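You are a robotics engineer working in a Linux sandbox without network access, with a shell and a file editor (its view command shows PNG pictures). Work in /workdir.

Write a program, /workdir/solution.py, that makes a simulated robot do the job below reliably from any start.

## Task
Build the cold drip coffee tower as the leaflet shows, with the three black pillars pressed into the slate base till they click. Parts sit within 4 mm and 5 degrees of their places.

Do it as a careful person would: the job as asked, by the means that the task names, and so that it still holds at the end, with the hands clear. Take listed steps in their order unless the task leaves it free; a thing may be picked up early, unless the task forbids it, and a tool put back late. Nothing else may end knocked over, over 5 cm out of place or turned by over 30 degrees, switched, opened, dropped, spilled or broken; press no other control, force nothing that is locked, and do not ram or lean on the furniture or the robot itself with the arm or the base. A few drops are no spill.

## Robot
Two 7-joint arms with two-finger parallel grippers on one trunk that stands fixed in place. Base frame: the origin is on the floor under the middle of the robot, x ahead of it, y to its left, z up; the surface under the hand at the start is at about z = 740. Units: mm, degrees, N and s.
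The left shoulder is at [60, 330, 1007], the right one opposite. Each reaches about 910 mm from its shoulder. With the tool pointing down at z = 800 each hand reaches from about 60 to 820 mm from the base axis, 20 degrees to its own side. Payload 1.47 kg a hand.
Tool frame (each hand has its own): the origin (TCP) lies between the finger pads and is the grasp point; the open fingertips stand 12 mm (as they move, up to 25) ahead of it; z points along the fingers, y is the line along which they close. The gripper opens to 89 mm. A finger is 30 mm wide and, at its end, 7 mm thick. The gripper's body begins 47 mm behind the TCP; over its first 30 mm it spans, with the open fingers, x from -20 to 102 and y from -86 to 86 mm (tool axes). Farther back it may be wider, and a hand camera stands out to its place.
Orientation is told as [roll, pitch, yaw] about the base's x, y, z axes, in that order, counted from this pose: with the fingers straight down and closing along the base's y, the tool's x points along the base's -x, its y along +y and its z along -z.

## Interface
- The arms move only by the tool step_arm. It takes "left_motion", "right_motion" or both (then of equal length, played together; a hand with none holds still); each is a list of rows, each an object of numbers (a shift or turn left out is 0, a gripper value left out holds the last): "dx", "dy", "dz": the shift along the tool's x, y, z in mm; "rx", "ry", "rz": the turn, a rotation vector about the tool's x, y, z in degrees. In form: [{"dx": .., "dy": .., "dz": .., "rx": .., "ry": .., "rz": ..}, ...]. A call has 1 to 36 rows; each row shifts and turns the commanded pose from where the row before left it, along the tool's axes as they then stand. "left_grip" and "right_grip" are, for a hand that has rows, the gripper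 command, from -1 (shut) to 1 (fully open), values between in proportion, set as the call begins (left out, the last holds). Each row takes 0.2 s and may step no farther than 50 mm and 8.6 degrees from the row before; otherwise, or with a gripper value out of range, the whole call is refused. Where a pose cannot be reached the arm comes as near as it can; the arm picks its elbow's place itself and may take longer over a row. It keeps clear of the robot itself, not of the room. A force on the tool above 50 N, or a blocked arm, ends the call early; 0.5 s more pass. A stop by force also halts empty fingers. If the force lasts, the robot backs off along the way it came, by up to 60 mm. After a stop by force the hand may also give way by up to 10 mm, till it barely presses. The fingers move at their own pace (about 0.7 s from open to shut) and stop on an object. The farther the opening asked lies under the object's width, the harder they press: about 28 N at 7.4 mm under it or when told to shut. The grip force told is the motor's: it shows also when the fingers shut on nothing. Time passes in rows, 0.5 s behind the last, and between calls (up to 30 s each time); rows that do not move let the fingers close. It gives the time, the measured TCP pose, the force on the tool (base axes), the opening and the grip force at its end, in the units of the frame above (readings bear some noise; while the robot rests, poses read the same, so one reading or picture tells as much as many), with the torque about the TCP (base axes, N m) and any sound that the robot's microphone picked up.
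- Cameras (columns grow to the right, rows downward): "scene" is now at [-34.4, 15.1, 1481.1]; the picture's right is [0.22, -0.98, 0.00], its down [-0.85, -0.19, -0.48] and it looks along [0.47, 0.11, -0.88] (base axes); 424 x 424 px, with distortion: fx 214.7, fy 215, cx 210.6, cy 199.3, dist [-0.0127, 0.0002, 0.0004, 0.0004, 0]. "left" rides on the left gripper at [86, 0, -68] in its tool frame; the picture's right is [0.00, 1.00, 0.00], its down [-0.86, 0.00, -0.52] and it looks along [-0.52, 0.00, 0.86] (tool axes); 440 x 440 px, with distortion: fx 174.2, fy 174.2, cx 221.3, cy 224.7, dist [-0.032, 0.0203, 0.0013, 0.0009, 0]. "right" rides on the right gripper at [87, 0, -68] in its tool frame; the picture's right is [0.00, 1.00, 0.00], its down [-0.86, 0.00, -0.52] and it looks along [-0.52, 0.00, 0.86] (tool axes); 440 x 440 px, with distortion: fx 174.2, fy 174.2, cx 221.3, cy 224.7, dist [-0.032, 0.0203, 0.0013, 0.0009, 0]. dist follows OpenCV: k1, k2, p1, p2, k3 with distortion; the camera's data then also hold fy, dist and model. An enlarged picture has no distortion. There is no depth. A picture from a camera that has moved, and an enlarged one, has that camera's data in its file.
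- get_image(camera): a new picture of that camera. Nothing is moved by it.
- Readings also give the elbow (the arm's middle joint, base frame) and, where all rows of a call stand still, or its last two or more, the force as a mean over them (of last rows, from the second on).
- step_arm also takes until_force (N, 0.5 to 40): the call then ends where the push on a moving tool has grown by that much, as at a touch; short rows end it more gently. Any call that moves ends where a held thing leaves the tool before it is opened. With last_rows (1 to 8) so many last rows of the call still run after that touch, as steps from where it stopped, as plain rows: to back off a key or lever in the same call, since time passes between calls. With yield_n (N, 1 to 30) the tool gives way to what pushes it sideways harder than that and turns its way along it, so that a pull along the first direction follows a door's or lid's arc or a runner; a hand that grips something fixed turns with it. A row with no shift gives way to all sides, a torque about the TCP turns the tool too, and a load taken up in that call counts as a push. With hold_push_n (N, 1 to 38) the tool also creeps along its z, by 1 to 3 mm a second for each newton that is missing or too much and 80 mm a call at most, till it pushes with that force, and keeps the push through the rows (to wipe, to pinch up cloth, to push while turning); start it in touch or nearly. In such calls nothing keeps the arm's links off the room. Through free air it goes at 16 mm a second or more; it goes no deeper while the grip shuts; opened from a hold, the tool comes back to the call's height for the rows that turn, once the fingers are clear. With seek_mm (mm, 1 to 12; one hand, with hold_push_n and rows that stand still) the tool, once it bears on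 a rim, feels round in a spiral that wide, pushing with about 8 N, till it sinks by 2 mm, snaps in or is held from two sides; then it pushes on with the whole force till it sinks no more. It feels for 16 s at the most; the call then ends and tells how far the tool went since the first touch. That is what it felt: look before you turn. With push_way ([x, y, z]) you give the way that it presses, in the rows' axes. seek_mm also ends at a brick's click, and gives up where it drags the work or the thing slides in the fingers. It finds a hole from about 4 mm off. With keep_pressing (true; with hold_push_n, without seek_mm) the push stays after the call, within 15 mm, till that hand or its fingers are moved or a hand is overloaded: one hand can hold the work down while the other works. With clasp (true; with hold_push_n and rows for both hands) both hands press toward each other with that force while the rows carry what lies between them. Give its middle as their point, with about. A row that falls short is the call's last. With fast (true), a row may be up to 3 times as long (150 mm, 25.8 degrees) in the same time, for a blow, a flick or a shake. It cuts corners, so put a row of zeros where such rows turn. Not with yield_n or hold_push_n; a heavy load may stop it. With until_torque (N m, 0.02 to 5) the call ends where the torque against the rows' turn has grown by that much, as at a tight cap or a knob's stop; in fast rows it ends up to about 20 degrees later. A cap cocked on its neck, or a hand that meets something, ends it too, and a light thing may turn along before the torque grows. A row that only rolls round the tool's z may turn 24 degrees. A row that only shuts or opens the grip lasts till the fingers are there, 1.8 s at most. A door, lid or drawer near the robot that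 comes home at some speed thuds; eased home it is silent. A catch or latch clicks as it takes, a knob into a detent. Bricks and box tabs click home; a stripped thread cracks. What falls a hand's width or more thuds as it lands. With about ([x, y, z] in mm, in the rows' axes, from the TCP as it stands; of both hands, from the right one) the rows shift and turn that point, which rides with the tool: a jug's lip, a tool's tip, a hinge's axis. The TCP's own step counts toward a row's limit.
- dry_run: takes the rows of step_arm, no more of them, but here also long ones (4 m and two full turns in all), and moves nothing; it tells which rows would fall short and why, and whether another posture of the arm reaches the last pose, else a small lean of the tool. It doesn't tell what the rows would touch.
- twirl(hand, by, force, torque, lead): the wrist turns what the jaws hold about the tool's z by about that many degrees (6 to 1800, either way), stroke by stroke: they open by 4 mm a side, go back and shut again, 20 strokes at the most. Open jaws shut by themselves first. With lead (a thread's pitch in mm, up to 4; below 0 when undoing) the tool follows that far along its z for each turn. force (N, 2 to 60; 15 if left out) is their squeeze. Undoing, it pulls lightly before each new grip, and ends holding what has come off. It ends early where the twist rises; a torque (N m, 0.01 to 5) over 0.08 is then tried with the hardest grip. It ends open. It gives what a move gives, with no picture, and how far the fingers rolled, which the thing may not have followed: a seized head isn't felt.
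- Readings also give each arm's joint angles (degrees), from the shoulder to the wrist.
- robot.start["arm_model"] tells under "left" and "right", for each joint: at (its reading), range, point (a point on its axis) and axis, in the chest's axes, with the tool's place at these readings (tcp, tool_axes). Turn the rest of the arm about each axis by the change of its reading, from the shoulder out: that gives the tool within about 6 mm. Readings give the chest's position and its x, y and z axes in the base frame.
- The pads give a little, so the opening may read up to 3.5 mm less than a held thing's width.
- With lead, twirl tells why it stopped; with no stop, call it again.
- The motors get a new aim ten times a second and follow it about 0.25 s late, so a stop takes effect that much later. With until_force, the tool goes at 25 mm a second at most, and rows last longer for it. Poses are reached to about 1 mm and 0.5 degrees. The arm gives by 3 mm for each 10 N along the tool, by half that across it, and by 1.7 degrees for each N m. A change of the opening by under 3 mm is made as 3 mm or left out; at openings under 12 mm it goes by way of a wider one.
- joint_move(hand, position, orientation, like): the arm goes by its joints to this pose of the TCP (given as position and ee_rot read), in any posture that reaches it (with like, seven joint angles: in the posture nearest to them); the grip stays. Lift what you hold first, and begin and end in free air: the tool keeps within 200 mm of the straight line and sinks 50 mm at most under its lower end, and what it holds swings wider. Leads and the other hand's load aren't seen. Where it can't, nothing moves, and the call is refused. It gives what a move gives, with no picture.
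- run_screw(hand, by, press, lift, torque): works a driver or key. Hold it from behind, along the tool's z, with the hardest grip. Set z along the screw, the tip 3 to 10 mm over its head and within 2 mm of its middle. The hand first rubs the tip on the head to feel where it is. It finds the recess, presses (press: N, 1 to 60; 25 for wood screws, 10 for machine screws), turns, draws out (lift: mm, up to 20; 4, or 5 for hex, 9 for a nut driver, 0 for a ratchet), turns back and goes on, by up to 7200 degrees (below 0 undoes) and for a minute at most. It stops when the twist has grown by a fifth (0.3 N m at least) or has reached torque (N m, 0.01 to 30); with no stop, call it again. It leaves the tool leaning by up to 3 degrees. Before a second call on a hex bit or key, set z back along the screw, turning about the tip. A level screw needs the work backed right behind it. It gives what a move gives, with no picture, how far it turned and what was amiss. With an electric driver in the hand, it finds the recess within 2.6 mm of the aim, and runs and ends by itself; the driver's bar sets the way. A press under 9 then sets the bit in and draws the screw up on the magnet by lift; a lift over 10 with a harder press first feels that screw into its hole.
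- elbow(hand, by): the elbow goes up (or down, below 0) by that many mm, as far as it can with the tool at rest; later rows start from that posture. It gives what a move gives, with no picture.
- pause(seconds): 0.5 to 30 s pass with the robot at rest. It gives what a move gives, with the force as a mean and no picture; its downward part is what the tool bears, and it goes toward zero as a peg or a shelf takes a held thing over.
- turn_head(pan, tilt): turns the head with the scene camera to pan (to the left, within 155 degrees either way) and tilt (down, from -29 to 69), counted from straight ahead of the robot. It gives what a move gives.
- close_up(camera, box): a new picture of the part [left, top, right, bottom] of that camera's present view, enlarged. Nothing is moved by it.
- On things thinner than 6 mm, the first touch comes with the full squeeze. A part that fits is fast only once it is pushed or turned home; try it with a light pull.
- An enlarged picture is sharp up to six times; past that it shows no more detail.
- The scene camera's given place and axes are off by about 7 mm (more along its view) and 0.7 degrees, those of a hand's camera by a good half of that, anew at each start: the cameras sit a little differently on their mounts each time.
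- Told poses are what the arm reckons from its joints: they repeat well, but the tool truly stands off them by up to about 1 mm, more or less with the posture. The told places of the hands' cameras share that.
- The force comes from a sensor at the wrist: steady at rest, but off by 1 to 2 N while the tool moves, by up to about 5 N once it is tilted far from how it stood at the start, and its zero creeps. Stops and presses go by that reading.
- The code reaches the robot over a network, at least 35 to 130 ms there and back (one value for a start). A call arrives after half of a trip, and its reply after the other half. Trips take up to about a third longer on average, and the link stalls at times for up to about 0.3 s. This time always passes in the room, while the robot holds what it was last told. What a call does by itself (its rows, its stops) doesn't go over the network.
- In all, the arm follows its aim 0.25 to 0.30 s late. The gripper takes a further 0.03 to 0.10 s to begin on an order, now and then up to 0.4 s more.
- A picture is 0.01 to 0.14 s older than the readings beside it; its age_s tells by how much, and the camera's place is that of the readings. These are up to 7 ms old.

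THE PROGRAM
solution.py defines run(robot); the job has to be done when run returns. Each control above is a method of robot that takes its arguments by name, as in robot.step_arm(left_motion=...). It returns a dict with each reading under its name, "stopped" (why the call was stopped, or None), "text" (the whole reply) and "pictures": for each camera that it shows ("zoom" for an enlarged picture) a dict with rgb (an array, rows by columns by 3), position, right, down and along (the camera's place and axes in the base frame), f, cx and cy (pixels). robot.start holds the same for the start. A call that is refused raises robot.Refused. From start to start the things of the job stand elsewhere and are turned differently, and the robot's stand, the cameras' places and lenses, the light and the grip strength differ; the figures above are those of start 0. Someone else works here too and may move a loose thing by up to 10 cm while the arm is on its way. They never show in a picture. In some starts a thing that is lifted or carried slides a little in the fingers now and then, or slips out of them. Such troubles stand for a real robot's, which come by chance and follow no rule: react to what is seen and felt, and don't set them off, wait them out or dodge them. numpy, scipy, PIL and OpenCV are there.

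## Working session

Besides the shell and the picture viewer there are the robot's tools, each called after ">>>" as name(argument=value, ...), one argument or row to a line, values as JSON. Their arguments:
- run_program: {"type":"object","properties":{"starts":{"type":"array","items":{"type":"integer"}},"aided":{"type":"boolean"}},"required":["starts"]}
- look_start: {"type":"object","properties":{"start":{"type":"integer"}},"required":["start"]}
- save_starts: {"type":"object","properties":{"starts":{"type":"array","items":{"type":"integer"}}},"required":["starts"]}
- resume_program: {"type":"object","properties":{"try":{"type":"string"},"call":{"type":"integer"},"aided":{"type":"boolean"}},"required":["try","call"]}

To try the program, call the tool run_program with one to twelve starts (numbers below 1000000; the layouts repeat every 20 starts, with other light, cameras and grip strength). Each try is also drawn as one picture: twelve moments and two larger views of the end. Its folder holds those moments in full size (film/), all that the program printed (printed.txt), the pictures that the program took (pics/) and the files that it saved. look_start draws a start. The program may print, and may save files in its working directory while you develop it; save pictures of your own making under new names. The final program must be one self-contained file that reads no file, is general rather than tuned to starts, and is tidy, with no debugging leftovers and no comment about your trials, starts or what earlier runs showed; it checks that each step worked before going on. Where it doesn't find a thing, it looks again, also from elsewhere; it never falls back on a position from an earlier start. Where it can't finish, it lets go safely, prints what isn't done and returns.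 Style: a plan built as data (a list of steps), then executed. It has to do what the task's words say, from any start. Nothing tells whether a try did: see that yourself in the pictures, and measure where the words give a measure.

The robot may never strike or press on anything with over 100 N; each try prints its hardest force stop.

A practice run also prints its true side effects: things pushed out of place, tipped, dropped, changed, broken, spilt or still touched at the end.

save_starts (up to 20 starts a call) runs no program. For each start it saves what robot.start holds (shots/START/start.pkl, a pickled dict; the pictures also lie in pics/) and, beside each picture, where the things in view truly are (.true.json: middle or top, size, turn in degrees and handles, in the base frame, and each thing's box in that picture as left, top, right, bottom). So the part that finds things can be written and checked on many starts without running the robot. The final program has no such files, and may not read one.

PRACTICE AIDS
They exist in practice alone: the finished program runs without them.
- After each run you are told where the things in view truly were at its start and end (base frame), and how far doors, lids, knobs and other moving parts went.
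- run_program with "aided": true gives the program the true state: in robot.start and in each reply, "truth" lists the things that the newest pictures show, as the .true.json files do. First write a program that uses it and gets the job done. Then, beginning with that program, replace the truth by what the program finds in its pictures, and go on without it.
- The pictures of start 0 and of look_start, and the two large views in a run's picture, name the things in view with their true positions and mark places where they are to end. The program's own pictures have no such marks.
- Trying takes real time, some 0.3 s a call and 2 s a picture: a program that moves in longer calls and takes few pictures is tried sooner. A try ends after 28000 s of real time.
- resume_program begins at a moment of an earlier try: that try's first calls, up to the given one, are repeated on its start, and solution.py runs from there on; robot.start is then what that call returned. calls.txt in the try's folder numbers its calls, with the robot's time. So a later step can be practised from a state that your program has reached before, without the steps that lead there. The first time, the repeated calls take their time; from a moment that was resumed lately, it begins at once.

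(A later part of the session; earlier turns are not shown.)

```bash
cd /workdir && ls && wc -l src/*.py
```

```text
pics
runs
shots
solution.py
src
start0
tmp
tools
   99 src/a_head.py
  290 src/b_shapes.py
  183 src/c_arm.py
  101 src/d_view.py
  100 src/e_fit.py
  157 src/f_scene.py
  426 src/g_build.py
   41 src/h_plan.py
 1397 total
```

```bash
cd /workdir && cat src/a_head.py src/b_shapes.py
```

```text
"""Builds the cold drip coffee tower with two arms. Lengths are in mm, angles in degrees, forces in N."""
from dataclasses import dataclass
from functools import cached_property, lru_cache
from itertools import product

import cv2
import numpy as np
from scipy.ndimage import map_coordinates
from scipy.optimize import least_squares
from scipy.spatial.transform import Rotation


class Failure(Exception):
    """Something did not work out; the step it belongs to may be tried again."""


# ---------------------------------------------------------------- poses (4 x 4 matrices)

def shift(x=0.0, y=0.0, z=0.0):
    pose = np.eye(4)
    pose[:3, 3] = x, y, z
    return pose


def turn(x=0.0, y=0.0, z=0.0):
    """The pose that turns by a rotation vector."""
    pose = np.eye(4)
    pose[:3, :3] = Rotation.from_rotvec([x, y, z], degrees=True).as_matrix()
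    return pose


def raised(pose, by):
    return shift(z=by) @ pose


def displacements(changes):
    """A pose for each row of three shifts and a rotation vector."""
    poses = np.tile(np.eye(4), (len(changes), 1, 1))
    poses[:, :3, 3], poses[:, :3, :3] = changes[:, :3], Rotation.from_rotvec(changes[:, 3:], degrees=True).as_matrix()
    return poses


def inverse(pose):
    return np.linalg.inv(pose)


def apply(pose, points):
    """The points as one pose, or each of a stack of poses, carries them."""
    points = np.asarray(points, float)
    origin = pose[..., :3, 3] if points.ndim == 1 else pose[..., None, :3, 3]
    return points @ np.swapaxes(pose[..., :3, :3], -1, -2) + origin


def rotation_vector(pose):
    return Rotation.from_matrix(pose[..., :3, :3]).as_rotvec(degrees=True)


def length(vectors):
    return np.linalg.norm(vectors, axis=-1)


def unit(vectors):
    return vectors / np.maximum(length(vectors)[..., None], 1e-9)


def distance(a, b):
    return float(length(a[:3, 3] - b[:3, 3]))


def bearing(vectors):
    return np.degrees(np.arctan2(vectors[..., 1], vectors[..., 0]))


def wrapped(angle):
    return (angle + 180) % 360 - 180


def tilt(pose):
    return np.degrees(np.arccos(np.clip(pose[..., 2, 2], -1, 1)))


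def upright(pose):
    """The pose with its place and yaw, but without its tilt."""
    return shift(*pose[:3, 3]) @ turn(z=bearing(pose[:3, 0]))


def blend(a, b, share):
    """The pose at a share of the straight way from a to b."""
    pose = a @ turn(*rotation_vector(inverse(a) @ b) * share)
    pose[:3, 3] = a[:3, 3] + (b[:3, 3] - a[:3, 3]) * share
    return pose


FINGERS_DOWN = turn(y=180)


def tool_turn(heading, lean):
    """Fingers down with the camera on the side of the heading, then leant so that they point that way."""
    return turn(z=heading + 180) @ turn(y=lean) @ FINGERS_DOWN
# ---------------------------------------------------------------- what the things are like

TABLE = 740.0


@dataclass(frozen=True)
class Solid:
    """An upright prism with round corners; without straight sides it is a cylinder."""
    low: float
    high: float
    radius: float
    colour: str = ""
    straight: tuple = (0.0, 0.0)
    centre: tuple = (0.0, 0.0)
    bevel: float = 0.0

    def side_distance(self, points):
        """How far the points lie outside of the outline, seen from above."""
        over = np.abs(points[..., :2] - self.centre) - self.straight
        return length(np.maximum(over, 0)) + np.minimum(over.max(-1), 0) - self.radius

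    def outline(self, z, density, inset=0.0):
        """Evenly spaced points all round at a height, with the outline's direction at each."""
        angles = np.linspace(0, 2 * np.pi, 1441)
        outward = np.stack([np.cos(angles + 1e-6), np.sin(angles + 1e-6)], 1)
        ring = self.centre + np.sign(outward) * self.straight + (self.radius - inset) * outward
        along = np.r_[0, np.cumsum(length(np.diff(ring, axis=0)))]
        count = int(density * np.sqrt(along[-1]))
        at = (np.arange(count) + 0.5) / count * along[-1]
        points, ahead = (np.stack([np.interp(s, along, ring[:, 0]), np.interp(s, along, ring[:, 1]),
                                   np.full(count, float(z))], 1) for s in (at, at + 0.01))
        return points, unit(ahead - points)

    def hides(self, points, eye):
        """Which of the points it hides from the eye."""
        middle = np.array([*self.centre, (self.low + self.high - self.bevel) / 2])
        half = np.array([*np.add(self.straight, self.radius), (self.high - self.bevel - self.low) / 2]) - 0.2
        start, ray = points - middle, eye - points + 1e-9
        one, other = (-half - start) / ray, (half - start) / ray
        enters = np.maximum(np.minimum(one, other).max(-1), 0)
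        leaves = np.minimum(np.maximum(one, other).min(-1), 1)
        nearest = np.clip(-(start * ray)[..., :2].sum(-1) / (ray * ray)[..., :2].sum(-1), enters, leaves)
        return (enters < leaves) & (self.side_distance(points + nearest[..., None] * ray) < -0.15)


def block(x, y, z, colour="", radius=0.0):
    """The solid that spans three ranges."""
    return Solid(*z, radius, colour, ((x[1] - x[0]) / 2 - radius, (y[1] - y[0]) / 2 - radius),
                 (sum(x) / 2, sum(y) / 2))


def circle(z, radius, centre=(0.0, 0.0)):
    return Solid(z, z, radius, centre=centre)


@dataclass(frozen=True)
class Kind:
    """A kind of thing. `marks` are outlines that show on it besides the edges of its solids. The fingertips go to
    `grip`, where it is `width` thick, opened wider by `room`. It enters its seat with the point at height `foot`,
    lies `packed` over the table in its holder, and may rest tilted by about `wobble`."""
    name: str
    solids: tuple
    marks: tuple = ()
    width: float = 0.0
    grip: tuple = (0.0, 0.0, 0.0)
    room: float = 24.0
    foot: float = 0.0
    packed: float = 8.0
    wobble: float = 1.0

    @cached_property
    def round(self):
        return not any(any(solid.straight) for solid in self.solids)

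    @cached_property
    def height(self):
        return max(solid.high for solid in self.solids)

    @cached_property
    def radius(self):
        return max(solid.radius + length(np.abs(solid.centre) + solid.straight) for solid in self.solids)

    @cached_property
    def skin(self):
        """Points on its surface."""
        return np.vstack([solid.outline(z, 1.8)[0] for solid in self.solids
                          for z in np.linspace(solid.low, solid.high, 2 + int(solid.high - solid.low) // 20)])

    @cached_property
    def edges(self):
        """Points on its edges, with the edge's direction at each."""
        outlines = [(mark, mark.high, 0) for mark in self.marks]
        for solid in self.solids:
            outlines += [(solid, solid.low, 0), (solid, solid.high - solid.bevel, 0)]
            outlines += [(solid, solid.high, solid.bevel)] * (solid.bevel > 0)
        return [np.vstack(each) for each in zip(*(solid.outline(z, 3.5, inset) for solid, z, inset in outlines))]

    @cached_property
    def paint(self):
        """Points on each coloured solid, with their colour."""
        return [(solid.colour, solid.outline(solid.high - solid.bevel if solid.radius > 12 or not self.round else z, 0.6, 2)[0])
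                for solid in self.solids if solid.colour in COLOURS
                for z in np.arange(solid.high - 2, solid.low, -20)]

    def contours(self, eyes, every):
        """For each place of an eye: points on the edges and flanks, their directions, and which of them face it."""
        points, directions = (np.tile(each, (len(eyes), 1, 1)) for each in self.edges)
        for solid in self.solids:
            heights = np.arange(solid.low + 1.5, solid.high - solid.bevel - 1, 3.0)
            if self.round and len(heights) > 2:
                aside = np.arccos(np.minimum(solid.radius / length(eyes[:, :2]), 1))
                angles = np.radians(bearing(eyes))[:, None] + aside[:, None] * np.repeat([1, -1], len(heights))
                flanks = np.stack(np.broadcast_arrays(solid.radius * np.cos(angles), solid.radius * np.sin(angles),
                                                      np.tile(heights, 2)), -1)
                points = np.hstack([points, flanks])
                directions = np.hstack([directions, np.broadcast_to([0.0, 0.0, 1.0], flanks.shape)])
        return points[:, ::every], directions[:, ::every], ~self.hides(points[:, ::every], eyes[:, None])

    def hides(self, points, eye):
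        hidden = np.zeros(points.shape[:-1], bool)
        for solid in self.solids:
            if solid.colour not in CLEAR:
                hidden |= solid.hides(points, eye)
        return hidden


# The logarithms of red / green, blue / green and green, and how much each of them may vary.
COLOURS = {
    "bamboo": ((0.16, -0.34, 5.1), (0.09, 0.11, 0.4)),
    "black": ((0.15, -0.30, 2.9), (0.30, 0.40, 0.6)),
    "blue": ((-0.28, 0.14, 4.3), (0.18, 0.20, 0.6)),
    "brass": ((0.36, -0.80, 4.5), (0.18, 0.28, 0.8)),
    "grounds": ((0.28, -0.16, 3.5), (0.14, 0.16, 0.4)),
    "slate": ((-0.03, 0.07, 4.2), (0.09, 0.10, 0.6)),
    "teal": ((-0.20, -0.17, 4.3), (0.25, 0.18, 0.7)),
    "walnut": ((0.38, -0.25, 4.2), (0.12, 0.15, 0.6)),
    "white": ((0.02, -0.03, 5.3), (0.09, 0.10, 0.5)),
}
CLEAR = ("air", "glass", "teal", "blue")
PILLAR_SPOTS = ((-62.0, -22.0), (62.0, -22.0), (0.0, 56.0))

BASE = Kind("slate base", (block((-85, 85), (-65, 80), (0, 24), "slate", 4), Solid(24, 30, 34, "brass")),
            (circle(30, 31), block((-30.2, 30.2), (-57.3, -45.2), (24, 24.3)), *(circle(24, 5.3, spot) for spot in PILLAR_SPOTS)),
            packed=0, wobble=0.1)
DECK = Kind("walnut deck", (block((-77, 77), (-40, 71), (0, 10), "walnut", 10),),
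            (circle(10, 20.7), *(circle(10, 5.8, spot) for spot in PILLAR_SPOTS)),
            width=50, grip=(0, 46, 1), room=16, packed=20, wobble=0.5)
BLACK_PILLAR = Kind("black pillar", (Solid(0, 12, 5, "brass"), Solid(12, 107, 9, "black", bevel=0.8),
                                     Solid(107, 130, 5, "brass", bevel=2)), width=18, grip=(0, 0, 72), packed=10)
BRASS_PILLAR = Kind("brass pillar", (Solid(0, 85, 9, "brass", bevel=0.8), Solid(85, 99, 5, "brass", bevel=2)),
                    width=18, grip=(0, 0, 52))
BEAKER = Kind("glass beaker", (Solid(0, 61.5, 29, "glass"), Solid(61.5, 67.5, 29.5, "teal")),
              (circle(4, 27), circle(68, 27), *(circle(z, 29.2) for z in (21, 34, 47))), width=58, grip=(0, 0, 44), room=20)
CUP = Kind("grounds cup", (Solid(0, 22, 20, "grounds"), Solid(22, 27, 27, "brass"), Solid(27, 67, 24, "glass"),
                           Solid(27, 50, 21.4, "grounds")), (circle(67, 22),), width=48, grip=(0, 0, 44), room=20, packed=24)
SCREEN = Kind("drip screen", (Solid(0, 3, 20.5, "white"), Solid(3, 26, 6, "white", bevel=2)), width=12, grip=(0, 0, 16), wobble=4)
TANK = Kind("water tank", (Solid(0, 14, 5, "brass"), Solid(14, 34, 20, "blue"), Solid(34, 96, 30, "blue")),
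            (circle(37.5, 27.6), circle(96, 28)), width=60, grip=(0, 0, 70), room=20, foot=25, packed=12)
LID = Kind("tank lid", (Solid(0, 7, 27, "walnut"), Solid(7, 13, 30, "walnut", bevel=2), Solid(13, 31, 8, "brass", bevel=3)),
           width=16, grip=(0, 0, 17), wobble=4)

BOARD = block((-160, 160), (-125, 125), (0, 8), "bamboo", 12)
PEG_BOARD = Kind("bamboo peg board", (BOARD, block((-24, 150), (-118, -50), (8, 46), "bamboo")))
RACK_BOARD = Kind("bamboo rack board", (BOARD,))
HOLDER = Kind("pillar holder", (Solid(0, 13, 11, "air"),))
CLUTTER = Kind("parts not yet made out", (block((-175, 175), (-140, 140), (0, 140), "air"),))
LEAFLET = Kind("leaflet", tuple(block((15 * n, 400), (-500, 500), (0, 30 * n + 30), "air") for n in range(9)))
TABLE_TOP = Kind("table", (block((0, 2000), (-2000, 2000), (-30, 0)),))
KITS = {RACK_BOARD: (BLACK_PILLAR,) * 3 + (DECK,) * 2, PEG_BOARD: (BRASS_PILLAR,) * 3 + (CUP, TANK, LID, SCREEN, BEAKER)}


@dataclass(eq=False)
class Thing:
    kind: Kind
    pose: np.ndarray

    def point(self, z):
        return apply(self.pose, (0, 0, z))

    @property
    def middle(self):
        return self.point(self.kind.height / 2)

    def shadows(self):
        """Upright prisms that cover the thing from above, each with the pose of its frame."""
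        for solid in self.kind.solids:
            if any(solid.straight):
                top = apply(self.pose, solid.outline(solid.high, 1)[0])[:, 2].max()
                frame = upright(self.pose)
                yield frame, Solid(0, top - frame[2, 3], solid.radius, "", solid.straight, solid.centre)
            else:
                a, b = self.point(solid.low), self.point(solid.high)
                top = abs(b - a)[2] / 2 + solid.radius * length(self.pose[:2, 2])
                yield (shift(*(a + b) / 2) @ turn(z=bearing(b - a)),
                       Solid(0, top, solid.radius, "", (length((b - a)[:2]) / 2, 0)))


def gaps(points, things, within):
    """For each prism near the points: how far they are beside it, and how far above it."""
    flat = points.reshape(-1, 3)
    low, high = flat.min(0), flat.max(0)
    for thing in things:
        for frame, solid in thing.shadows():
            if solid.side_distance(apply(inverse(frame), (low + high) / 2)) < length((high - low)[:2]) / 2 + within:
                local = apply(inverse(frame), flat).reshape(points.shape)
                yield solid.side_distance(local), local[..., 2] - solid.high


def clearance(points, things, most=100.0):
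    """The least room round each set of points as it comes straight down to where it is."""
    least = np.full(len(points), most)
    for beside, above in gaps(points, things, most):
        least = np.minimum(least, np.maximum(beside, above).min(-1))
    return least


def lift_needed(points, things, margin):
    """How far each set of points has to rise to pass over the things."""
    lift = np.zeros(len(points))
    for beside, above in gaps(points, things, margin):
        lift = np.maximum(lift, np.where(beside < margin, margin - above, 0).max(-1))
    return lift


# ---------------------------------------------------------------- what the hand is like

def fingertip(opening):
    """How far the fingertips stand ahead of the TCP."""
    return float(np.sqrt(55 ** 2 - max(opening / 2 - 9, 0) ** 2) - 30)


@lru_cache
def hand_blocks(opening):
    tip, inner = fingertip(opening), opening / 2
    finger = [((-15, 15), (inner, inner + 7), (tip - 42, tip)),
              ((-8, 8), (inner, inner + 13), (tip - 45, tip - 9)),
              ((-16, 16), (inner, inner + 24), (tip - 58, tip - 34)),
              ((-16, 16), (inner, inner + 48), (tip - 90, tip - 56))]
    mirrored = [(x, (-y[1], -y[0]), z) for x, y, z in finger]
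    body = [((-22, 22), (-48, 48), (-80, -47)), ((-37, 37), (-52, 52), (-150, -75)),
            ((-58, -30), (-20, 20), (-120, -80)), ((-48, 48), (-48, 48), (-200, -140))]
    camera = [((30, 104), (-25, 25), (-110, -52))]
    return tuple(block(*spans) for spans in finger + mirrored + body + camera)


@lru_cache
def hand_skin(opening):
    """Points on the hand's edges and front faces, in the tool's frame."""
    points = []
    for solid in hand_blocks(opening):
        spacing = 7 if solid.high > -25 else 14
        spans = [(c - s, c + s) for c, s in zip(solid.centre, solid.straight)] + [(solid.low, solid.high)]
        grid = np.array(list(product(*(np.linspace(a, b, 2 + int((b - a) / spacing)) for a, b in spans))))
        on_face = np.isclose(grid[..., None], spans).any(-1)
        points.append(grid[(on_face.sum(1) > 1) | np.isclose(grid[:, 2], solid.high)])
    return np.vstack(points)


def grasp_pose(kind, spin, lean):
    """The tool's pose in a part's frame. A leaning hand takes the part near its fingers' lower corner."""
    toward_corner = max(0.0, 15 - 4 / np.sin(np.radians(max(abs(lean), 1)))) * np.sign(lean)
    return shift(*kind.grip) @ tool_turn(spin, lean) @ shift(toward_corner, 0, -fingertip(kind.width))


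def side_grasp(kind, spin, lean, lower):
    """The tool's pose in a round part's frame to hold it from the side, below where it is usually taken."""
    beyond_axis = min(kind.radius - 2.5, 14) - 15 * abs(np.cos(np.radians(lean)))
    depth = beyond_axis / abs(np.sin(np.radians(lean))) - fingertip(2 * kind.radius)
    return shift(z=max(kind.grip[2] - 23 - lower, 2)) @ tool_turn(spin, lean) @ shift(z=depth)


def is_sideways(grasp):
    return tilt(grasp) < 125


def jaw_width(kind, grasp):
    return 2 * kind.radius if is_sideways(grasp) else kind.width


def jaw_opening(kind, grasp):
    return round(jaw_width(kind, grasp) + (14 if is_sideways(grasp) else kind.room))


def room_between_hands(kind, given, grasps):
    """For each grasp, the least room to a hand that holds the part, as the one comes down its axis and the other leaves."""
    giver = hand_skin(jaw_opening(kind, given))
    points = np.vstack([apply(shift(z=-ahead) @ given @ shift(z=-back), giver) for ahead, back in ((0, 0), (35, 0), (0, 50))])
    points = apply(inverse(grasps), points)
    return np.min([np.maximum(solid.side_distance(points), np.maximum(solid.low - points[..., 2], points[..., 2] - solid.high))
                   for solid in hand_blocks(jaw_opening(kind, grasps[0]))], axis=(0, 2))
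```

```bash
cd /workdir && cat src/c_arm.py src/d_view.py
```

```text
# ---------------------------------------------------------------- an arm

STILL = {"dz": 0.0}


class Arm:
    """One arm: its readings, a model of its joints, and its moves. `aim` is the pose that it was last told,
    `load` the thing in its hand, `hold` that thing's pose in the tool's frame, and `source` the tool's pose on taking it."""

    def __init__(self, robot, side):
        self.robot, self.side = robot, side
        model, chest = robot.start["arm_model"][side], np.array(robot.start["chest position"])
        self.model_joints, self.limits = np.array(model["at"]), np.array(model["range"])
        self.pivots, self.axes = np.array(model["point"]) + chest, unit(np.array(model["axis"]))
        self.model_pose = shift(*(model["tcp"] + chest))
        self.model_pose[:3, :3] = Rotation.from_matrix(np.transpose(model["tool_axes"])).as_matrix()
        self.shoulder = self.pivots[0]
        self.inward = -np.sign(self.shoulder[1])
        self.load = self.hold = self.source = None
        self.clicked = False
        self.read(robot.start)
        self.aim = self.pose
        self.camera = Camera(robot, self)

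    def read(self, reply):
        def value(name):
            return np.array(reply[f"{self.side}_{name}"], float)

        self.pose = shift(*value("position"))
        self.pose[:3, :3] = Rotation.from_euler("xyz", value("ee_rot"), degrees=True).as_matrix() @ FINGERS_DOWN[:3, :3]
        self.joints, self.opening = value("joint angles"), float(value("opening"))
        self.force = value("ft_force")
        self.clicked |= "snap" in reply.get("text", "")
        if self.load:
            self.load.pose = self.pose @ self.hold
        return reply

    def step(self, rows, **options):
        return self.read(self.robot.step_arm(**{f"{self.side}_motion": rows}, **options))

    def has_lost_load(self):
        return bool(self.load) and self.opening < jaw_width(self.load.kind, self.hold) - 4

    def forward(self, joints):
        """The tool's poses, and the joints' pivots and axes, for a stack of joint angles."""
        carried = np.tile(np.eye(4), (len(joints), 1, 1))
        pivots, axes = [], []
        for pivot, axis, angles in zip(self.pivots, self.axes, (joints - self.model_joints).T):
            pivots.append(apply(carried, pivot))
            axes.append(carried[:, :3, :3] @ axis)
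            carried[:, :3, :3] = carried[:, :3, :3] @ Rotation.from_rotvec(np.outer(angles, axis), True).as_matrix()
            carried[:, :3, 3] = pivots[-1] - carried[:, :3, :3] @ pivot
        return carried @ self.model_pose, np.stack(pivots, 1), np.stack(axes, 1)

    def postures(self, poses):
        """Joint angles with the elbow up for a stack of poses, the joints' pivots, and how awkward each posture is."""
        joints = np.tile([0.0, 20, 0, 90, 0, 90, 0], (len(poses), 1))
        joints[:, 0] = bearing(poses[:, :3, 3] - self.shoulder) * self.axes[0, 2]
        joints[:, 6] = self.twist(poses) * -np.sign(self.axes[6] @ self.model_pose[:3, 2])
        free = [0, 1, 3, 4, 5, 6]
        for _ in range(25):
            reached, pivots, axes = self.forward(joints)
            error = np.hstack([(poses[:, :3, 3] - reached[:, :3, 3]) / 300,
                               np.radians(rotation_vector(poses @ inverse(reached)))])
            effect = np.concatenate([np.cross(axes, reached[:, None, :3, 3] - pivots) / 300, axes], 2)[:, free]
            change = np.linalg.solve(effect @ effect.swapaxes(1, 2) + 1e-3 * np.eye(6), effect @ error[..., None])
            joints[:, free] += np.clip(np.degrees(change[..., 0]), -15, 15)
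        spare = np.minimum(joints - self.limits[:, 0], self.limits[:, 1] - joints).min(1)
        stretch = length(pivots[:, 5] - self.shoulder)
        strain = (np.maximum(stretch - 590, 0) / 20) ** 2 + (np.maximum(40 - spare, 0) / 15) ** 2
        strain += (np.maximum(40 - joints[:, 5], 0) / 12) ** 2 + (joints[:, 4] / 45) ** 2
        strain[(length(error) > 0.003) | (spare < 2) | (stretch > 640)] = np.inf
        return joints, pivots, strain

    def twist(self, poses):
        """How far the camera's side of the hand is turned from pointing away from the shoulder."""
        return wrapped(bearing(poses[..., :3, 0]) - bearing(poses[..., :3, 3] - self.shoulder))

    def facing_out(self, place, lean):
        return shift(*place) @ tool_turn(bearing(place - self.shoulder), lean)

    def straight_way(self, goal):
        """Poses from the aim to the goal; the hand turns the way round that its last joint allows."""
        start = self.aim
        outward = bearing(np.array([start, goal])[:, :3, 3] - self.shoulder)
        yaw = self.twist(goal) - self.twist(start) + outward[1] - outward[0]
        unturned = shift(*goal[:3, 3]) @ turn(z=-yaw) @ shift(*-goal[:3, 3]) @ goal
        way = []
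        for share in np.linspace(0, 1, 2 + int(distance(start, goal) / 15 + abs(yaw) / 6)):
            pose = blend(start, unturned, share)
            pose[:3, :3] = turn(z=yaw * share)[:3, :3] @ pose[:3, :3]
            way.append(pose)
        return np.array(way)

    def rows(self, poses, pace):
        """Rows from the aim through the poses, none longer than the pace."""
        poses = [self.aim, *poses]
        rows_to = np.cumsum([0] + [max(distance(a, b) / pace, length(rotation_vector(inverse(a) @ b)) / min(pace, 8), 1e-6)
                                   for a, b in zip(poses, poses[1:])])
        places = np.interp(np.linspace(0, rows_to[-1], int(rows_to[-1]) + 2), rows_to, np.arange(len(poses)))
        legs = np.minimum(places.astype(int), len(poses) - 2)
        way = [blend(poses[leg], poses[leg + 1], place - leg) for leg, place in zip(legs, places)]
        steps = [inverse(a) @ b for a, b in zip(way, way[1:])]
        return [dict(zip(("dx", "dy", "dz", "rx", "ry", "rz"), map(float, (*step[:3, 3], *rotation_vector(step)))))
                for step in steps]

    def move(self, *poses, pace=30.0, **options):
        """Goes through the poses, and tells what stopped the move, if anything did."""
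        rows = self.rows(poses, pace) + [STILL]
        for part in np.array_split(rows, -(-len(rows) // 36)):
            reply = self.step(list(part), **options)
            stopped = reply["stopped"] or ("out of reach" if "out of reach" in reply["text"] else None)
            if stopped:
                break
        self.aim = self.pose if stopped else poses[-1]
        if self.has_lost_load():
            raise Failure(f"the {self.load.kind.name} slipped out of the fingers")
        return stopped

    def go(self, *poses, pace=30.0, **options):
        """A move through free air."""
        stopped = self.move(*poses, pace=pace, **options)
        if distance(self.pose, poses[-1]) > 4:
            self.aim = self.pose
            raise Failure(f"the {self.side} arm did not get through ({stopped or 'it fell short'})")

    def correction(self, wanted, gain=1.0):
        """The aim that makes up for how far the tool stands off the wanted pose."""
        return self.aim @ blend(np.eye(4), inverse(self.pose) @ wanted, gain)

    def settle(self, wanted, point):
        """Brings a point that rides with the tool over its wanted place, as nearly as the arm's coarse steps allow."""
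        for _ in range(3):
            error = (apply(wanted, point) - apply(self.pose, point))[:2]
            if length(error) < 0.6:
                return
            self.move(shift(*0.8 * error) @ self.aim, pace=4)

    @property
    def foot(self):
        """The point with which the load enters its seat, in the tool's frame."""
        return apply(self.hold, (0, 0, self.load.kind.foot))

    def gap(self, pose):
        return self.pose[2, 3] - pose[2, 3]

    def push(self, seated, force):
        """Presses the load straight down till it clicks or the force is reached. As the arm bends, it is kept upright."""
        line = shift(*(apply(self.pose, self.foot) - apply(seated, self.foot))[:2]) @ seated
        while self.force[2] < force and self.gap(line) > -4 and not self.clicked:
            if self.move(raised(self.correction(raised(line, self.gap(line)), 0.7), -2), pace=6):
                return
        if self.clicked:
            self.move(raised(self.correction(raised(line, self.gap(line)), 0.7), -1.5), pace=6)

    def seek(self):
        """Feels round for a hole under the load."""
        reply = self.step([STILL] * 5, hold_push_n=6, seek_mm=4, push_way=(-self.aim[2, :3]).tolist())
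        if not reply["stopped"]:
            self.move(raised(self.aim, 5), pace=3)
        self.aim = self.pose

    def rest(self):
        self.read(self.robot.pause(seconds=1))

    def grip(self, opening):
        self.step([STILL], **{f"{self.side}_grip": float(np.clip(opening / 44.5 - 1, -1, 1))})

    def release(self):
        kind, self.load = self.load.kind, None
        self.grip(jaw_opening(kind, self.hold))

    def swing_to(self, pose):
        """Goes by the joints to the elbow-up posture of a pose in free air."""
        turned = Rotation.from_matrix((pose @ FINGERS_DOWN)[:3, :3]).as_euler("xyz", degrees=True)
        self.read(self.robot.joint_move(hand=self.side, position=pose[:3, 3].tolist(), orientation=turned.tolist(),
                                        like=self.postures(pose[None])[0][0].tolist()))
        self.aim = pose

    def skin(self, opening=None):
        """Points on the hand and on what it holds, in the tool's frame."""
        points = hand_skin(round(self.opening if opening is None else opening))
        return np.vstack([points, apply(self.hold, self.load.kind.skin)]) if self.load else points
# ---------------------------------------------------------------- pictures

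def camera_pose(picture):
    """The camera's told pose: x to the right of the picture, y down it, z along the view."""
    pose = shift(*picture["position"])
    axes = np.transpose([picture["right"], picture["down"], picture["along"]])
    pose[:3, :3] = Rotation.from_matrix(axes).as_matrix()
    return pose


class Camera:
    """A hand's camera. `error` is how it truly sits against where it is told to be."""

    def __init__(self, robot, arm):
        self.robot, self.arm = robot, arm
        self.lens = robot.start["pictures"][arm.side]
        self.mount = inverse(arm.pose) @ camera_pose(self.lens)
        self.error = np.eye(4)

    def look(self, points):
        """An enlarged picture that holds the points."""
        local = apply(inverse(self.arm.pose @ self.mount @ self.error), points)
        pixels = local[:, :2] / np.maximum(local[:, 2:], 20) * self.lens["f"] + (self.lens["cx"], self.lens["cy"])
        size = len(self.lens["rgb"])
        pixels = np.clip(pixels, 0, size)
        half = float(np.clip(np.ptp(pixels, axis=0).max() / 2 + 8, size / 10, size / 2))
        u, v = np.clip((pixels.min(0) + pixels.max(0)) / 2, half, size - half).tolist()
        reply = self.robot.close_up(camera=self.arm.side, box=[u - half, v - half, u + half, v + half])
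        return View(self, reply["pictures"]["zoom"])

    def look_at(self, *things):
        return self.look(np.vstack([apply(thing.pose, thing.kind.skin) for thing in things]))


class View:
    """A picture with all that is needed to say where a point shows in it. Pixels are complex: column + row * i."""

    def __init__(self, camera, picture):
        self.camera, self.told = camera, camera_pose(picture)
        self.focal, self.centre = picture["f"], complex(picture["cx"], picture["cy"])
        self.rgb = np.asarray(picture["rgb"], np.float32)
        self.hand = Thing(Kind("hand", hand_blocks(round(camera.arm.opening))[:-1]), self.told @ inverse(camera.mount))
        self.edges = self.find_edges()
        self.maps = {}

    @property
    def pose(self):
        return self.told @ self.camera.error

    def project(self, points):
        local = apply(inverse(self.pose), points)
        return (local[..., 0] + 1j * local[..., 1]) / np.maximum(local[..., 2], 1) * self.focal + self.centre

    def find_edges(self):
        """On the crest of each edge, the square of its normal; it fades for edges that are soft or lost in the grain."""
        smooth = cv2.GaussianBlur(self.rgb, (0, 0), 1.0)
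        slopes = cv2.Sobel(smooth, cv2.CV_32F, 1, 0) + 1j * cv2.Sobel(smooth, cv2.CV_32F, 0, 1)
        squares = (slopes ** 2).sum(2)
        strength, normals = np.sqrt(np.abs(squares)), np.exp(0.5j * np.angle(squares))
        rows, columns = np.indices(strength.shape)
        beside = [map_coordinates(strength, [rows + way * normals.imag, columns + way * normals.real], order=1)
                  for way in (-1, 1, -2.5, 2.5)]
        sharpness = np.maximum(strength - np.minimum(*beside[2:]), 0) * (strength >= np.maximum(*beside[:2]))
        grain = 3 * np.percentile(strength, 35) + 1
        return (normals ** 2 * sharpness ** 2 / (sharpness ** 2 + grain ** 2)).astype(np.complex64)

    def pixels_for(self, millimetres, poses):
        return round(millimetres * self.focal / length(poses[:, :3, 3] - self.pose[:3, 3]).mean())

    def edge_match(self, pixels, normals, spread):
        """From -1 to 1: whether there is an edge with that normal within about `spread` pixels."""
        if spread not in self.maps:
            real, imaginary = (cv2.GaussianBlur(part, (0, 0), spread) for part in (self.edges.real, self.edges.imag))
            self.maps[spread] = (real + 1j * imaginary) * 2.5 * spread
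        found = map_coordinates(self.maps[spread], [pixels.imag, pixels.real], order=1)
        return np.clip((found / normals ** 2).real, -1, 1)

    def colour_match(self, pixels, colour, spread):
        """From 0 to 1: whether the colour shows within `spread` pixels."""
        if (colour, spread) not in self.maps:
            red, green, blue = np.log(cv2.GaussianBlur(self.rgb, (0, 0), 0.8) + 4).transpose(2, 0, 1)
            usual, variation = COLOURS[colour]
            likeness = np.exp(-length((np.dstack([red - green, blue - green, green]) - usual) / variation) ** 2 / 2)
            self.maps[colour, spread] = cv2.dilate(likeness, np.ones((2 * spread + 1,) * 2))
        return map_coordinates(self.maps[colour, spread], [pixels.imag, pixels.real], order=0)

    def contours(self, kind, poses, every=1):
        """Where a kind's contours would show for each pose: points, pixels, normals, and which face the camera."""
        points, directions, facing = kind.contours(apply(inverse(poses), self.pose[:3, 3]), every)
        points, ahead = apply(poses, points), apply(poses, points + 0.1 * directions)
        pixels = self.project(points)
        return points, pixels, 1j * np.exp(1j * np.angle(self.project(ahead) - pixels)), facing

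    def in_sight(self, points, others):
        """Which points lie in the picture, and not behind the hand or the other things."""
        pixels = self.project(points)
        free = (np.minimum(pixels.real, pixels.imag) > 3) & (np.maximum(pixels.real, pixels.imag) < len(self.rgb) - 4)
        for other in [self.hand, *others]:
            back = inverse(other.pose)
            free &= ~other.kind.hides(apply(back, points), apply(back, self.pose[:3, 3]))
        return free
```

```bash
cd /workdir && cat src/e_fit.py src/f_scene.py
```

```text
# ---------------------------------------------------------------- finding a shape in pictures

@dataclass
class Match:
    """A pose, the share of its contours in sight that the pictures bear out, and how many points are in sight."""
    pose: np.ndarray
    share: float
    seen: int


@dataclass
class Search:
    """Looks for a kind near guessed poses. `slack` holds a guess's likely errors: three shifts and three turns,
    along and about the axes of `pivot`, a pose in the thing's own frame; left out, it lies level at the thing's middle."""
    kind: Kind
    views: list
    slack: tuple
    others: list = ()
    pivot: np.ndarray = None

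    def varied(self, guesses, amounts):
        return guesses @ self.pivot @ displacements(amounts * self.slack) @ inverse(self.pivot)

    def colour_scores(self, poses, tolerance):
        return np.mean([view.colour_match(view.project(apply(poses, points)), colour, view.pixels_for(tolerance, poses) + 1).mean(1)
                        for view in self.views for colour, points in self.kind.paint], 0)

    def edge_scores(self, poses, tolerance, masks):
        found, expected, every = 0, 0, 3 if tolerance > 1 else 1
        for view, mask in zip(self.views, masks):
            _, pixels, normals, facing = view.contours(self.kind, poses, every)
            shown = facing & mask[:, ::every]
            matches = view.edge_match(pixels, normals, max(1, view.pixels_for(tolerance, poses)))
            found, expected = found + (matches * shown).sum(1), expected + shown.sum(1)
        return found / (expected + 1)

    def run(self, *guesses):
        """Splits the ranges of error ever finer, following only the likeliest poses, and fits the best one."""
        guesses, self.slack = np.array(guesses), np.array(self.slack, float)
        if self.pivot is None:
            self.pivot = inverse(guesses[0]) @ shift(*apply(guesses[0], (0, 0, self.kind.height / 2)))
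        if self.kind.round and tilt(guesses[0]) < 20:
            self.slack[5] = 0
        masks = [view.in_sight(view.contours(self.kind, guesses[:1])[0], self.others) | (len(guesses) > 1) for view in self.views]
        skin = apply(inverse(self.pivot), self.kind.skin)
        levers = [np.radians(length(np.cross(axis, skin)).max()) for axis in np.eye(3)]
        reach = self.slack * (1, 1, 1, *levers)
        amounts, ranges = np.zeros((len(guesses), 6)), np.full(6, 2.0)
        while True:
            tolerance = (ranges * reach).max()
            if len(amounts) > 2500:
                best = np.argsort(-self.colour_scores(self.varied(guesses, amounts), tolerance))[:2500]
                guesses, amounts = guesses[best], amounts[best]
            if len(amounts) > 150 or tolerance < 0.7:
                poses = self.varied(guesses, amounts)
                scores = self.edge_scores(poses, 0.7 * tolerance, masks) + 0.3 * self.colour_scores(poses, tolerance)
                best = np.argsort(0.004 * length(amounts) ** 2 - scores)[:150]
                guesses, amounts = guesses[best], amounts[best]
            if tolerance < 0.7:
                return self.fit(guesses[0], amounts[0])
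            widest = (ranges * reach).argmax()
            ranges[widest] /= 3
            steps = np.outer([-2, 0, 2], np.eye(6)[widest] * ranges)
            guesses, amounts = np.repeat(guesses, 3, 0), (amounts[:, None] + steps).reshape(-1, 6)

    def fit(self, guess, amounts):
        """Draws the contours onto the nearest edges, by weighted least squares."""
        steps = np.linspace(-2, 2, 33)
        for window in np.geomspace(1.0, 0.3, 6):
            pose = self.varied(guess, amounts[None])
            frame = pose[0] @ self.pivot
            information, pull, matched = np.eye(6), -amounts, []
            for view in self.views:
                points, pixels, normals, facing = view.contours(self.kind, pose)
                shown = facing & view.in_sight(points, self.others)
                points, pixels, normals = points[shown], pixels[shown], normals[shown]
                scale = view.focal / apply(inverse(view.pose), points)[:, 2]
                offsets = np.outer(np.maximum(window * scale, 1.2), steps)
                matches = view.edge_match(pixels[:, None] + offsets * normals[:, None], normals[:, None], 0.8)
                matches = np.maximum(matches, 0) * np.exp(-steps ** 2 / 2)
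                misses = offsets[np.arange(len(points)), matches.argmax(1)] / scale
                across = np.stack([((view.project(points + axis) - pixels) / normals).real / scale
                                   for axis in frame[:3, :3].T], 1)
                effects = np.hstack([across, np.radians(np.cross(apply(inverse(frame), points), across))]) * self.slack
                weighted = effects.T * matches.max(1) ** 2
                information, pull = information + weighted @ effects, pull + weighted @ misses
                matched.extend(matches.max(1))
            amounts = amounts + np.linalg.solve(information, pull)
        return Match(self.varied(guess, amounts[None])[0], sum(matched) / (len(matched) + 5), len(matched))


def grid(centre, spans, step):
    """Poses that cover a rectangle round a pose, in that pose's plane."""
    along, across = (np.arange(-span, span + step, step) for span in spans)
    return centre @ displacements(np.array([(x, y, 0, 0, 0, 0) for x in along for y in across]))


def turned(poses, angles):
    """Each of the poses, turned about its upright axis by each of the angles."""
    return (poses[:, None] @ np.array([turn(z=angle) for angle in angles])).reshape(-1, 4, 4)
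# ---------------------------------------------------------------- what is where

SURE = 0.33


class Scene:
    """The things on the table, as far as the pictures have told."""

    def __init__(self):
        self.table, self.base = Thing(TABLE_TOP, shift(z=TABLE)), None
        self.boards, self.parts, self.fixtures = [], [], []

    def besides(self, *left_out):
        things = [self.table, self.base, *self.boards, *self.parts, *self.fixtures]
        return [thing for thing in things if thing not in left_out]

    def board_of(self, arm):
        return min(self.boards, key=lambda board: arm.inward * board.pose[1, 3])

    def ground(self, points, *left_out):
        """The height of the topmost flat thing at each point."""
        flat = [thing for thing in self.besides(*left_out) if not thing.kind.round and thing.kind not in (LEAFLET, CLUTTER)]
        return TABLE + lift_needed((points * (1, 1, 0) + (0, 0, TABLE))[:, None], flat, 0)

    # -- the first survey

    def find_furniture(self, views):
        """Finds the two boards and the base between them. The leaflet stands somewhere behind them."""
        def wood(pose):
            points = grid(raised(pose, 30), (140, 100), 10)[:, :3, 3]
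            return max(view.colour_match(view.project(points), "walnut", 0).mean() for view in views)

        places, plates = grid(shift(560, 0, TABLE), (250, 600), 16), []
        for _ in KITS:
            match = Search(RACK_BOARD, views, (4, 4, 1, 0, 0, 1.5)).run(*turned(places, range(0, 180, 6)))
            if match.share < 0.4:
                raise Failure("a board is not to be seen")
            plates.append(raised(match.pose, TABLE - match.pose[2, 3]))
            places = places[BOARD.side_distance(apply(inverse(match.pose), places[:, :3, 3])) > 100]
        between = shift(*np.mean(plates, 0)[:3, 3])
        match = Search(BASE, views, (2.5, 2.5, 1, 0, 0, 2.5)).run(*turned(grid(between, (200, 160), 10), range(0, 360, 10)))
        if match.share < 0.25:
            raise Failure("the base is not to be seen")
        self.base, self.parts = Thing(BASE, raised(match.pose, TABLE - match.pose[2, 3])), []
        self.boards = [Thing(kind, pose) for kind, pose in zip((PEG_BOARD, RACK_BOARD), sorted(plates, key=wood))]
        self.fixtures = [Thing(LEAFLET, shift(175) @ between), *(Thing(CLUTTER, pose) for pose in plates)]

    def calibrate(self, views):
        """Works out how a camera sits on its hand, and where the base is, from several views of the base."""
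        camera, points = views[0].camera, BASE.solids[0].outline(24, 0.5)[0]

        def misses(change):
            camera.error, moved = displacements(change.reshape(2, 6))
            placed = apply(guess @ moved, points)
            errors = np.ravel([(view.project(placed) - pixels) / view.focal * distance(view.pose, guess) for view, pixels in shown])
            return np.r_[errors.real, errors.imag, change / (4, 4, 4, 0.5, 0.5, 0.5, 50, 50, 0.5, 0.1, 0.1, 20)]

        for slack, needed in (((8, 8, 4, 0.4, 0.4, 1.5), 2), ((3, 3, 2, 0.4, 0.4, 1), 3)):
            guess = self.base.pose
            matches = [Search(BASE, [view], slack).run(guess) for view in views]
            shown = [(view, view.project(apply(match.pose, points))) for view, match in zip(views, matches) if match.share > 0.55]
            if len(shown) < needed:
                raise Failure("the base is not where it seemed to be")
            camera.error, moved = displacements(least_squares(misses, np.zeros(12), loss="soft_l1").x.reshape(2, 6))
            self.base.pose = guess @ moved

    def find_kit(self, board, views):
        """Finds the parts that come on a board."""
        match = Search(RACK_BOARD, views, (5, 5, 0, 0, 0, 1)).run(board.pose)
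        found = []
        for kind in KITS[board.kind]:
            places = grid(raised(board.pose, kind.packed), *(((230, 195), 6) if kind.round else ((130, 90), 10)))
            guesses = self.vacant(kind, places if kind.round else turned(places, range(0, 360, 10)), found)
            best = self.best_match(kind, views, [(guesses, 1.5 * kind.wobble)], found)
            if not best:
                raise Failure(f"a {kind.name} is not to be seen")
            found.append(Thing(kind, best.pose))
        self.fixtures = [thing for thing in self.fixtures if thing.kind is not CLUTTER or distance(thing.pose, board.pose) > 1]
        self.fixtures += [Thing(HOLDER, upright(part.pose)) for part in found if part.kind in (BLACK_PILLAR, BRASS_PILLAR)]
        board.pose = match.pose if match.share > SURE else board.pose
        for part in found:
            if part.kind is CUP and apply(inverse(board.pose), part.middle)[1] > 0:
                board.pose = board.pose @ turn(z=180)
        self.parts += found
        for part in found:
            self.bring_to_rest(part)

    # -- searching

    def vacant(self, kind, poses, parts):
        """The poses at which a thing would not stand inside one of the parts."""
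        middles = apply(poses, (0, 0, kind.height / 2))
        free = np.ones(len(poses), bool)
        for part in parts:
            if part.kind.round == kind.round:
                free &= length((middles - part.middle)[:, :2]) > min(kind.radius, part.kind.radius, 50) + 10
        return poses[free]

    def best_match(self, kind, views, choices, others):
        """What the views bear out best, in outline and colour, of several sets of guesses with their likely tilts."""
        best = None
        for guesses, wobble in choices:
            aside = 1.5 if kind.round else 2.5
            search = Search(kind, views, (aside, aside, 1.5 + wobble / 4, wobble, wobble, 3), others)
            match = search.run(*guesses)
            coloured = search.colour_scores(match.pose[None], 0)[0] > 0.12
            if coloured and match.share > (best.share if best else SURE):
                best = match
        return best

    def bring_to_rest(self, thing):
        """A thing that seems all but upright, on the ground or in its holder, is taken to be just so."""
        levels = np.array([TABLE + thing.kind.packed, *self.ground(thing.middle[None], thing)])
        level = levels[(np.abs(levels - thing.pose[2, 3]) + (0, 1.5)).argmin()]
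        if tilt(thing.pose) < 2 + thing.kind.wobble / 2 and abs(level - thing.pose[2, 3]) < 4:
            thing.pose = upright(shift(*thing.middle[:2], level) @ turn(z=bearing(thing.pose[:3, 0])))

    def find_again(self, thing, views, centre):
        """Looks for a thing that was moved or has fallen: straight below its last place, or anyhow round a centre."""
        kind = thing.kind
        places = grid(shift(*centre), (150, 150), 6 if kind.round else 10)
        places[:, 2, 3] = self.ground(places[:, :3, 3], thing)
        choices = [([raised(thing.pose, -fall) for fall in range(0, 200, 6)], 3)]
        for lean in (0, 30, 60, 90, 130) if kind.round else (0,):
            lying = turn(y=lean) @ shift(z=-kind.height / 2)
            lying = raised(lying, -apply(lying, kind.skin)[:, 2].min())
            guesses = turned(places, range(0, 360, 12) if lean or not kind.round else (0,)) @ lying
            choices.append((self.vacant(kind, guesses, [part for part in self.parts if part is not thing]), 0.1 if kind is BASE else 6))
        best = self.best_match(kind, views, choices, self.besides(thing))
        if best:
            thing.pose = best.pose
            self.bring_to_rest(thing)
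        return bool(best)

    # -- close looks

    def measure(self, arm, things):
        """Refines the things' poses from a close picture. Returns those that are in sight, but not where they should be."""
        view, missing = arm.camera.look_at(*things), []
        for thing in things:
            slack = (3, 3, 0.7, thing.kind.wobble, thing.kind.wobble, 1)
            match = Search(thing.kind, [view], slack, self.besides(thing)).run(thing.pose)
            if match.share > SURE:
                thing.pose = match.pose
            elif match.seen > 25 or len(things) == 1:
                missing.append(thing)
        return missing

    def measure_load(self, arm):
        """Finds how the load sits in the fingers: it may have slid or swung between them."""
        load, view = arm.load, arm.camera.look_at(arm.load)
        pads = inverse(arm.hold) @ shift(z=fingertip(arm.opening) - 12)
        for slack in ((2.5, 0.8, 1.5, 0.5, 2.5, 0.5), (5, 0.8, 5, 0.5, 8, 0.5)):
            match = Search(load.kind, [view], slack, pivot=pads).run(load.pose)
            if match.share > SURE:
                load.pose, arm.hold = match.pose, inverse(arm.pose) @ match.pose
                return
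```

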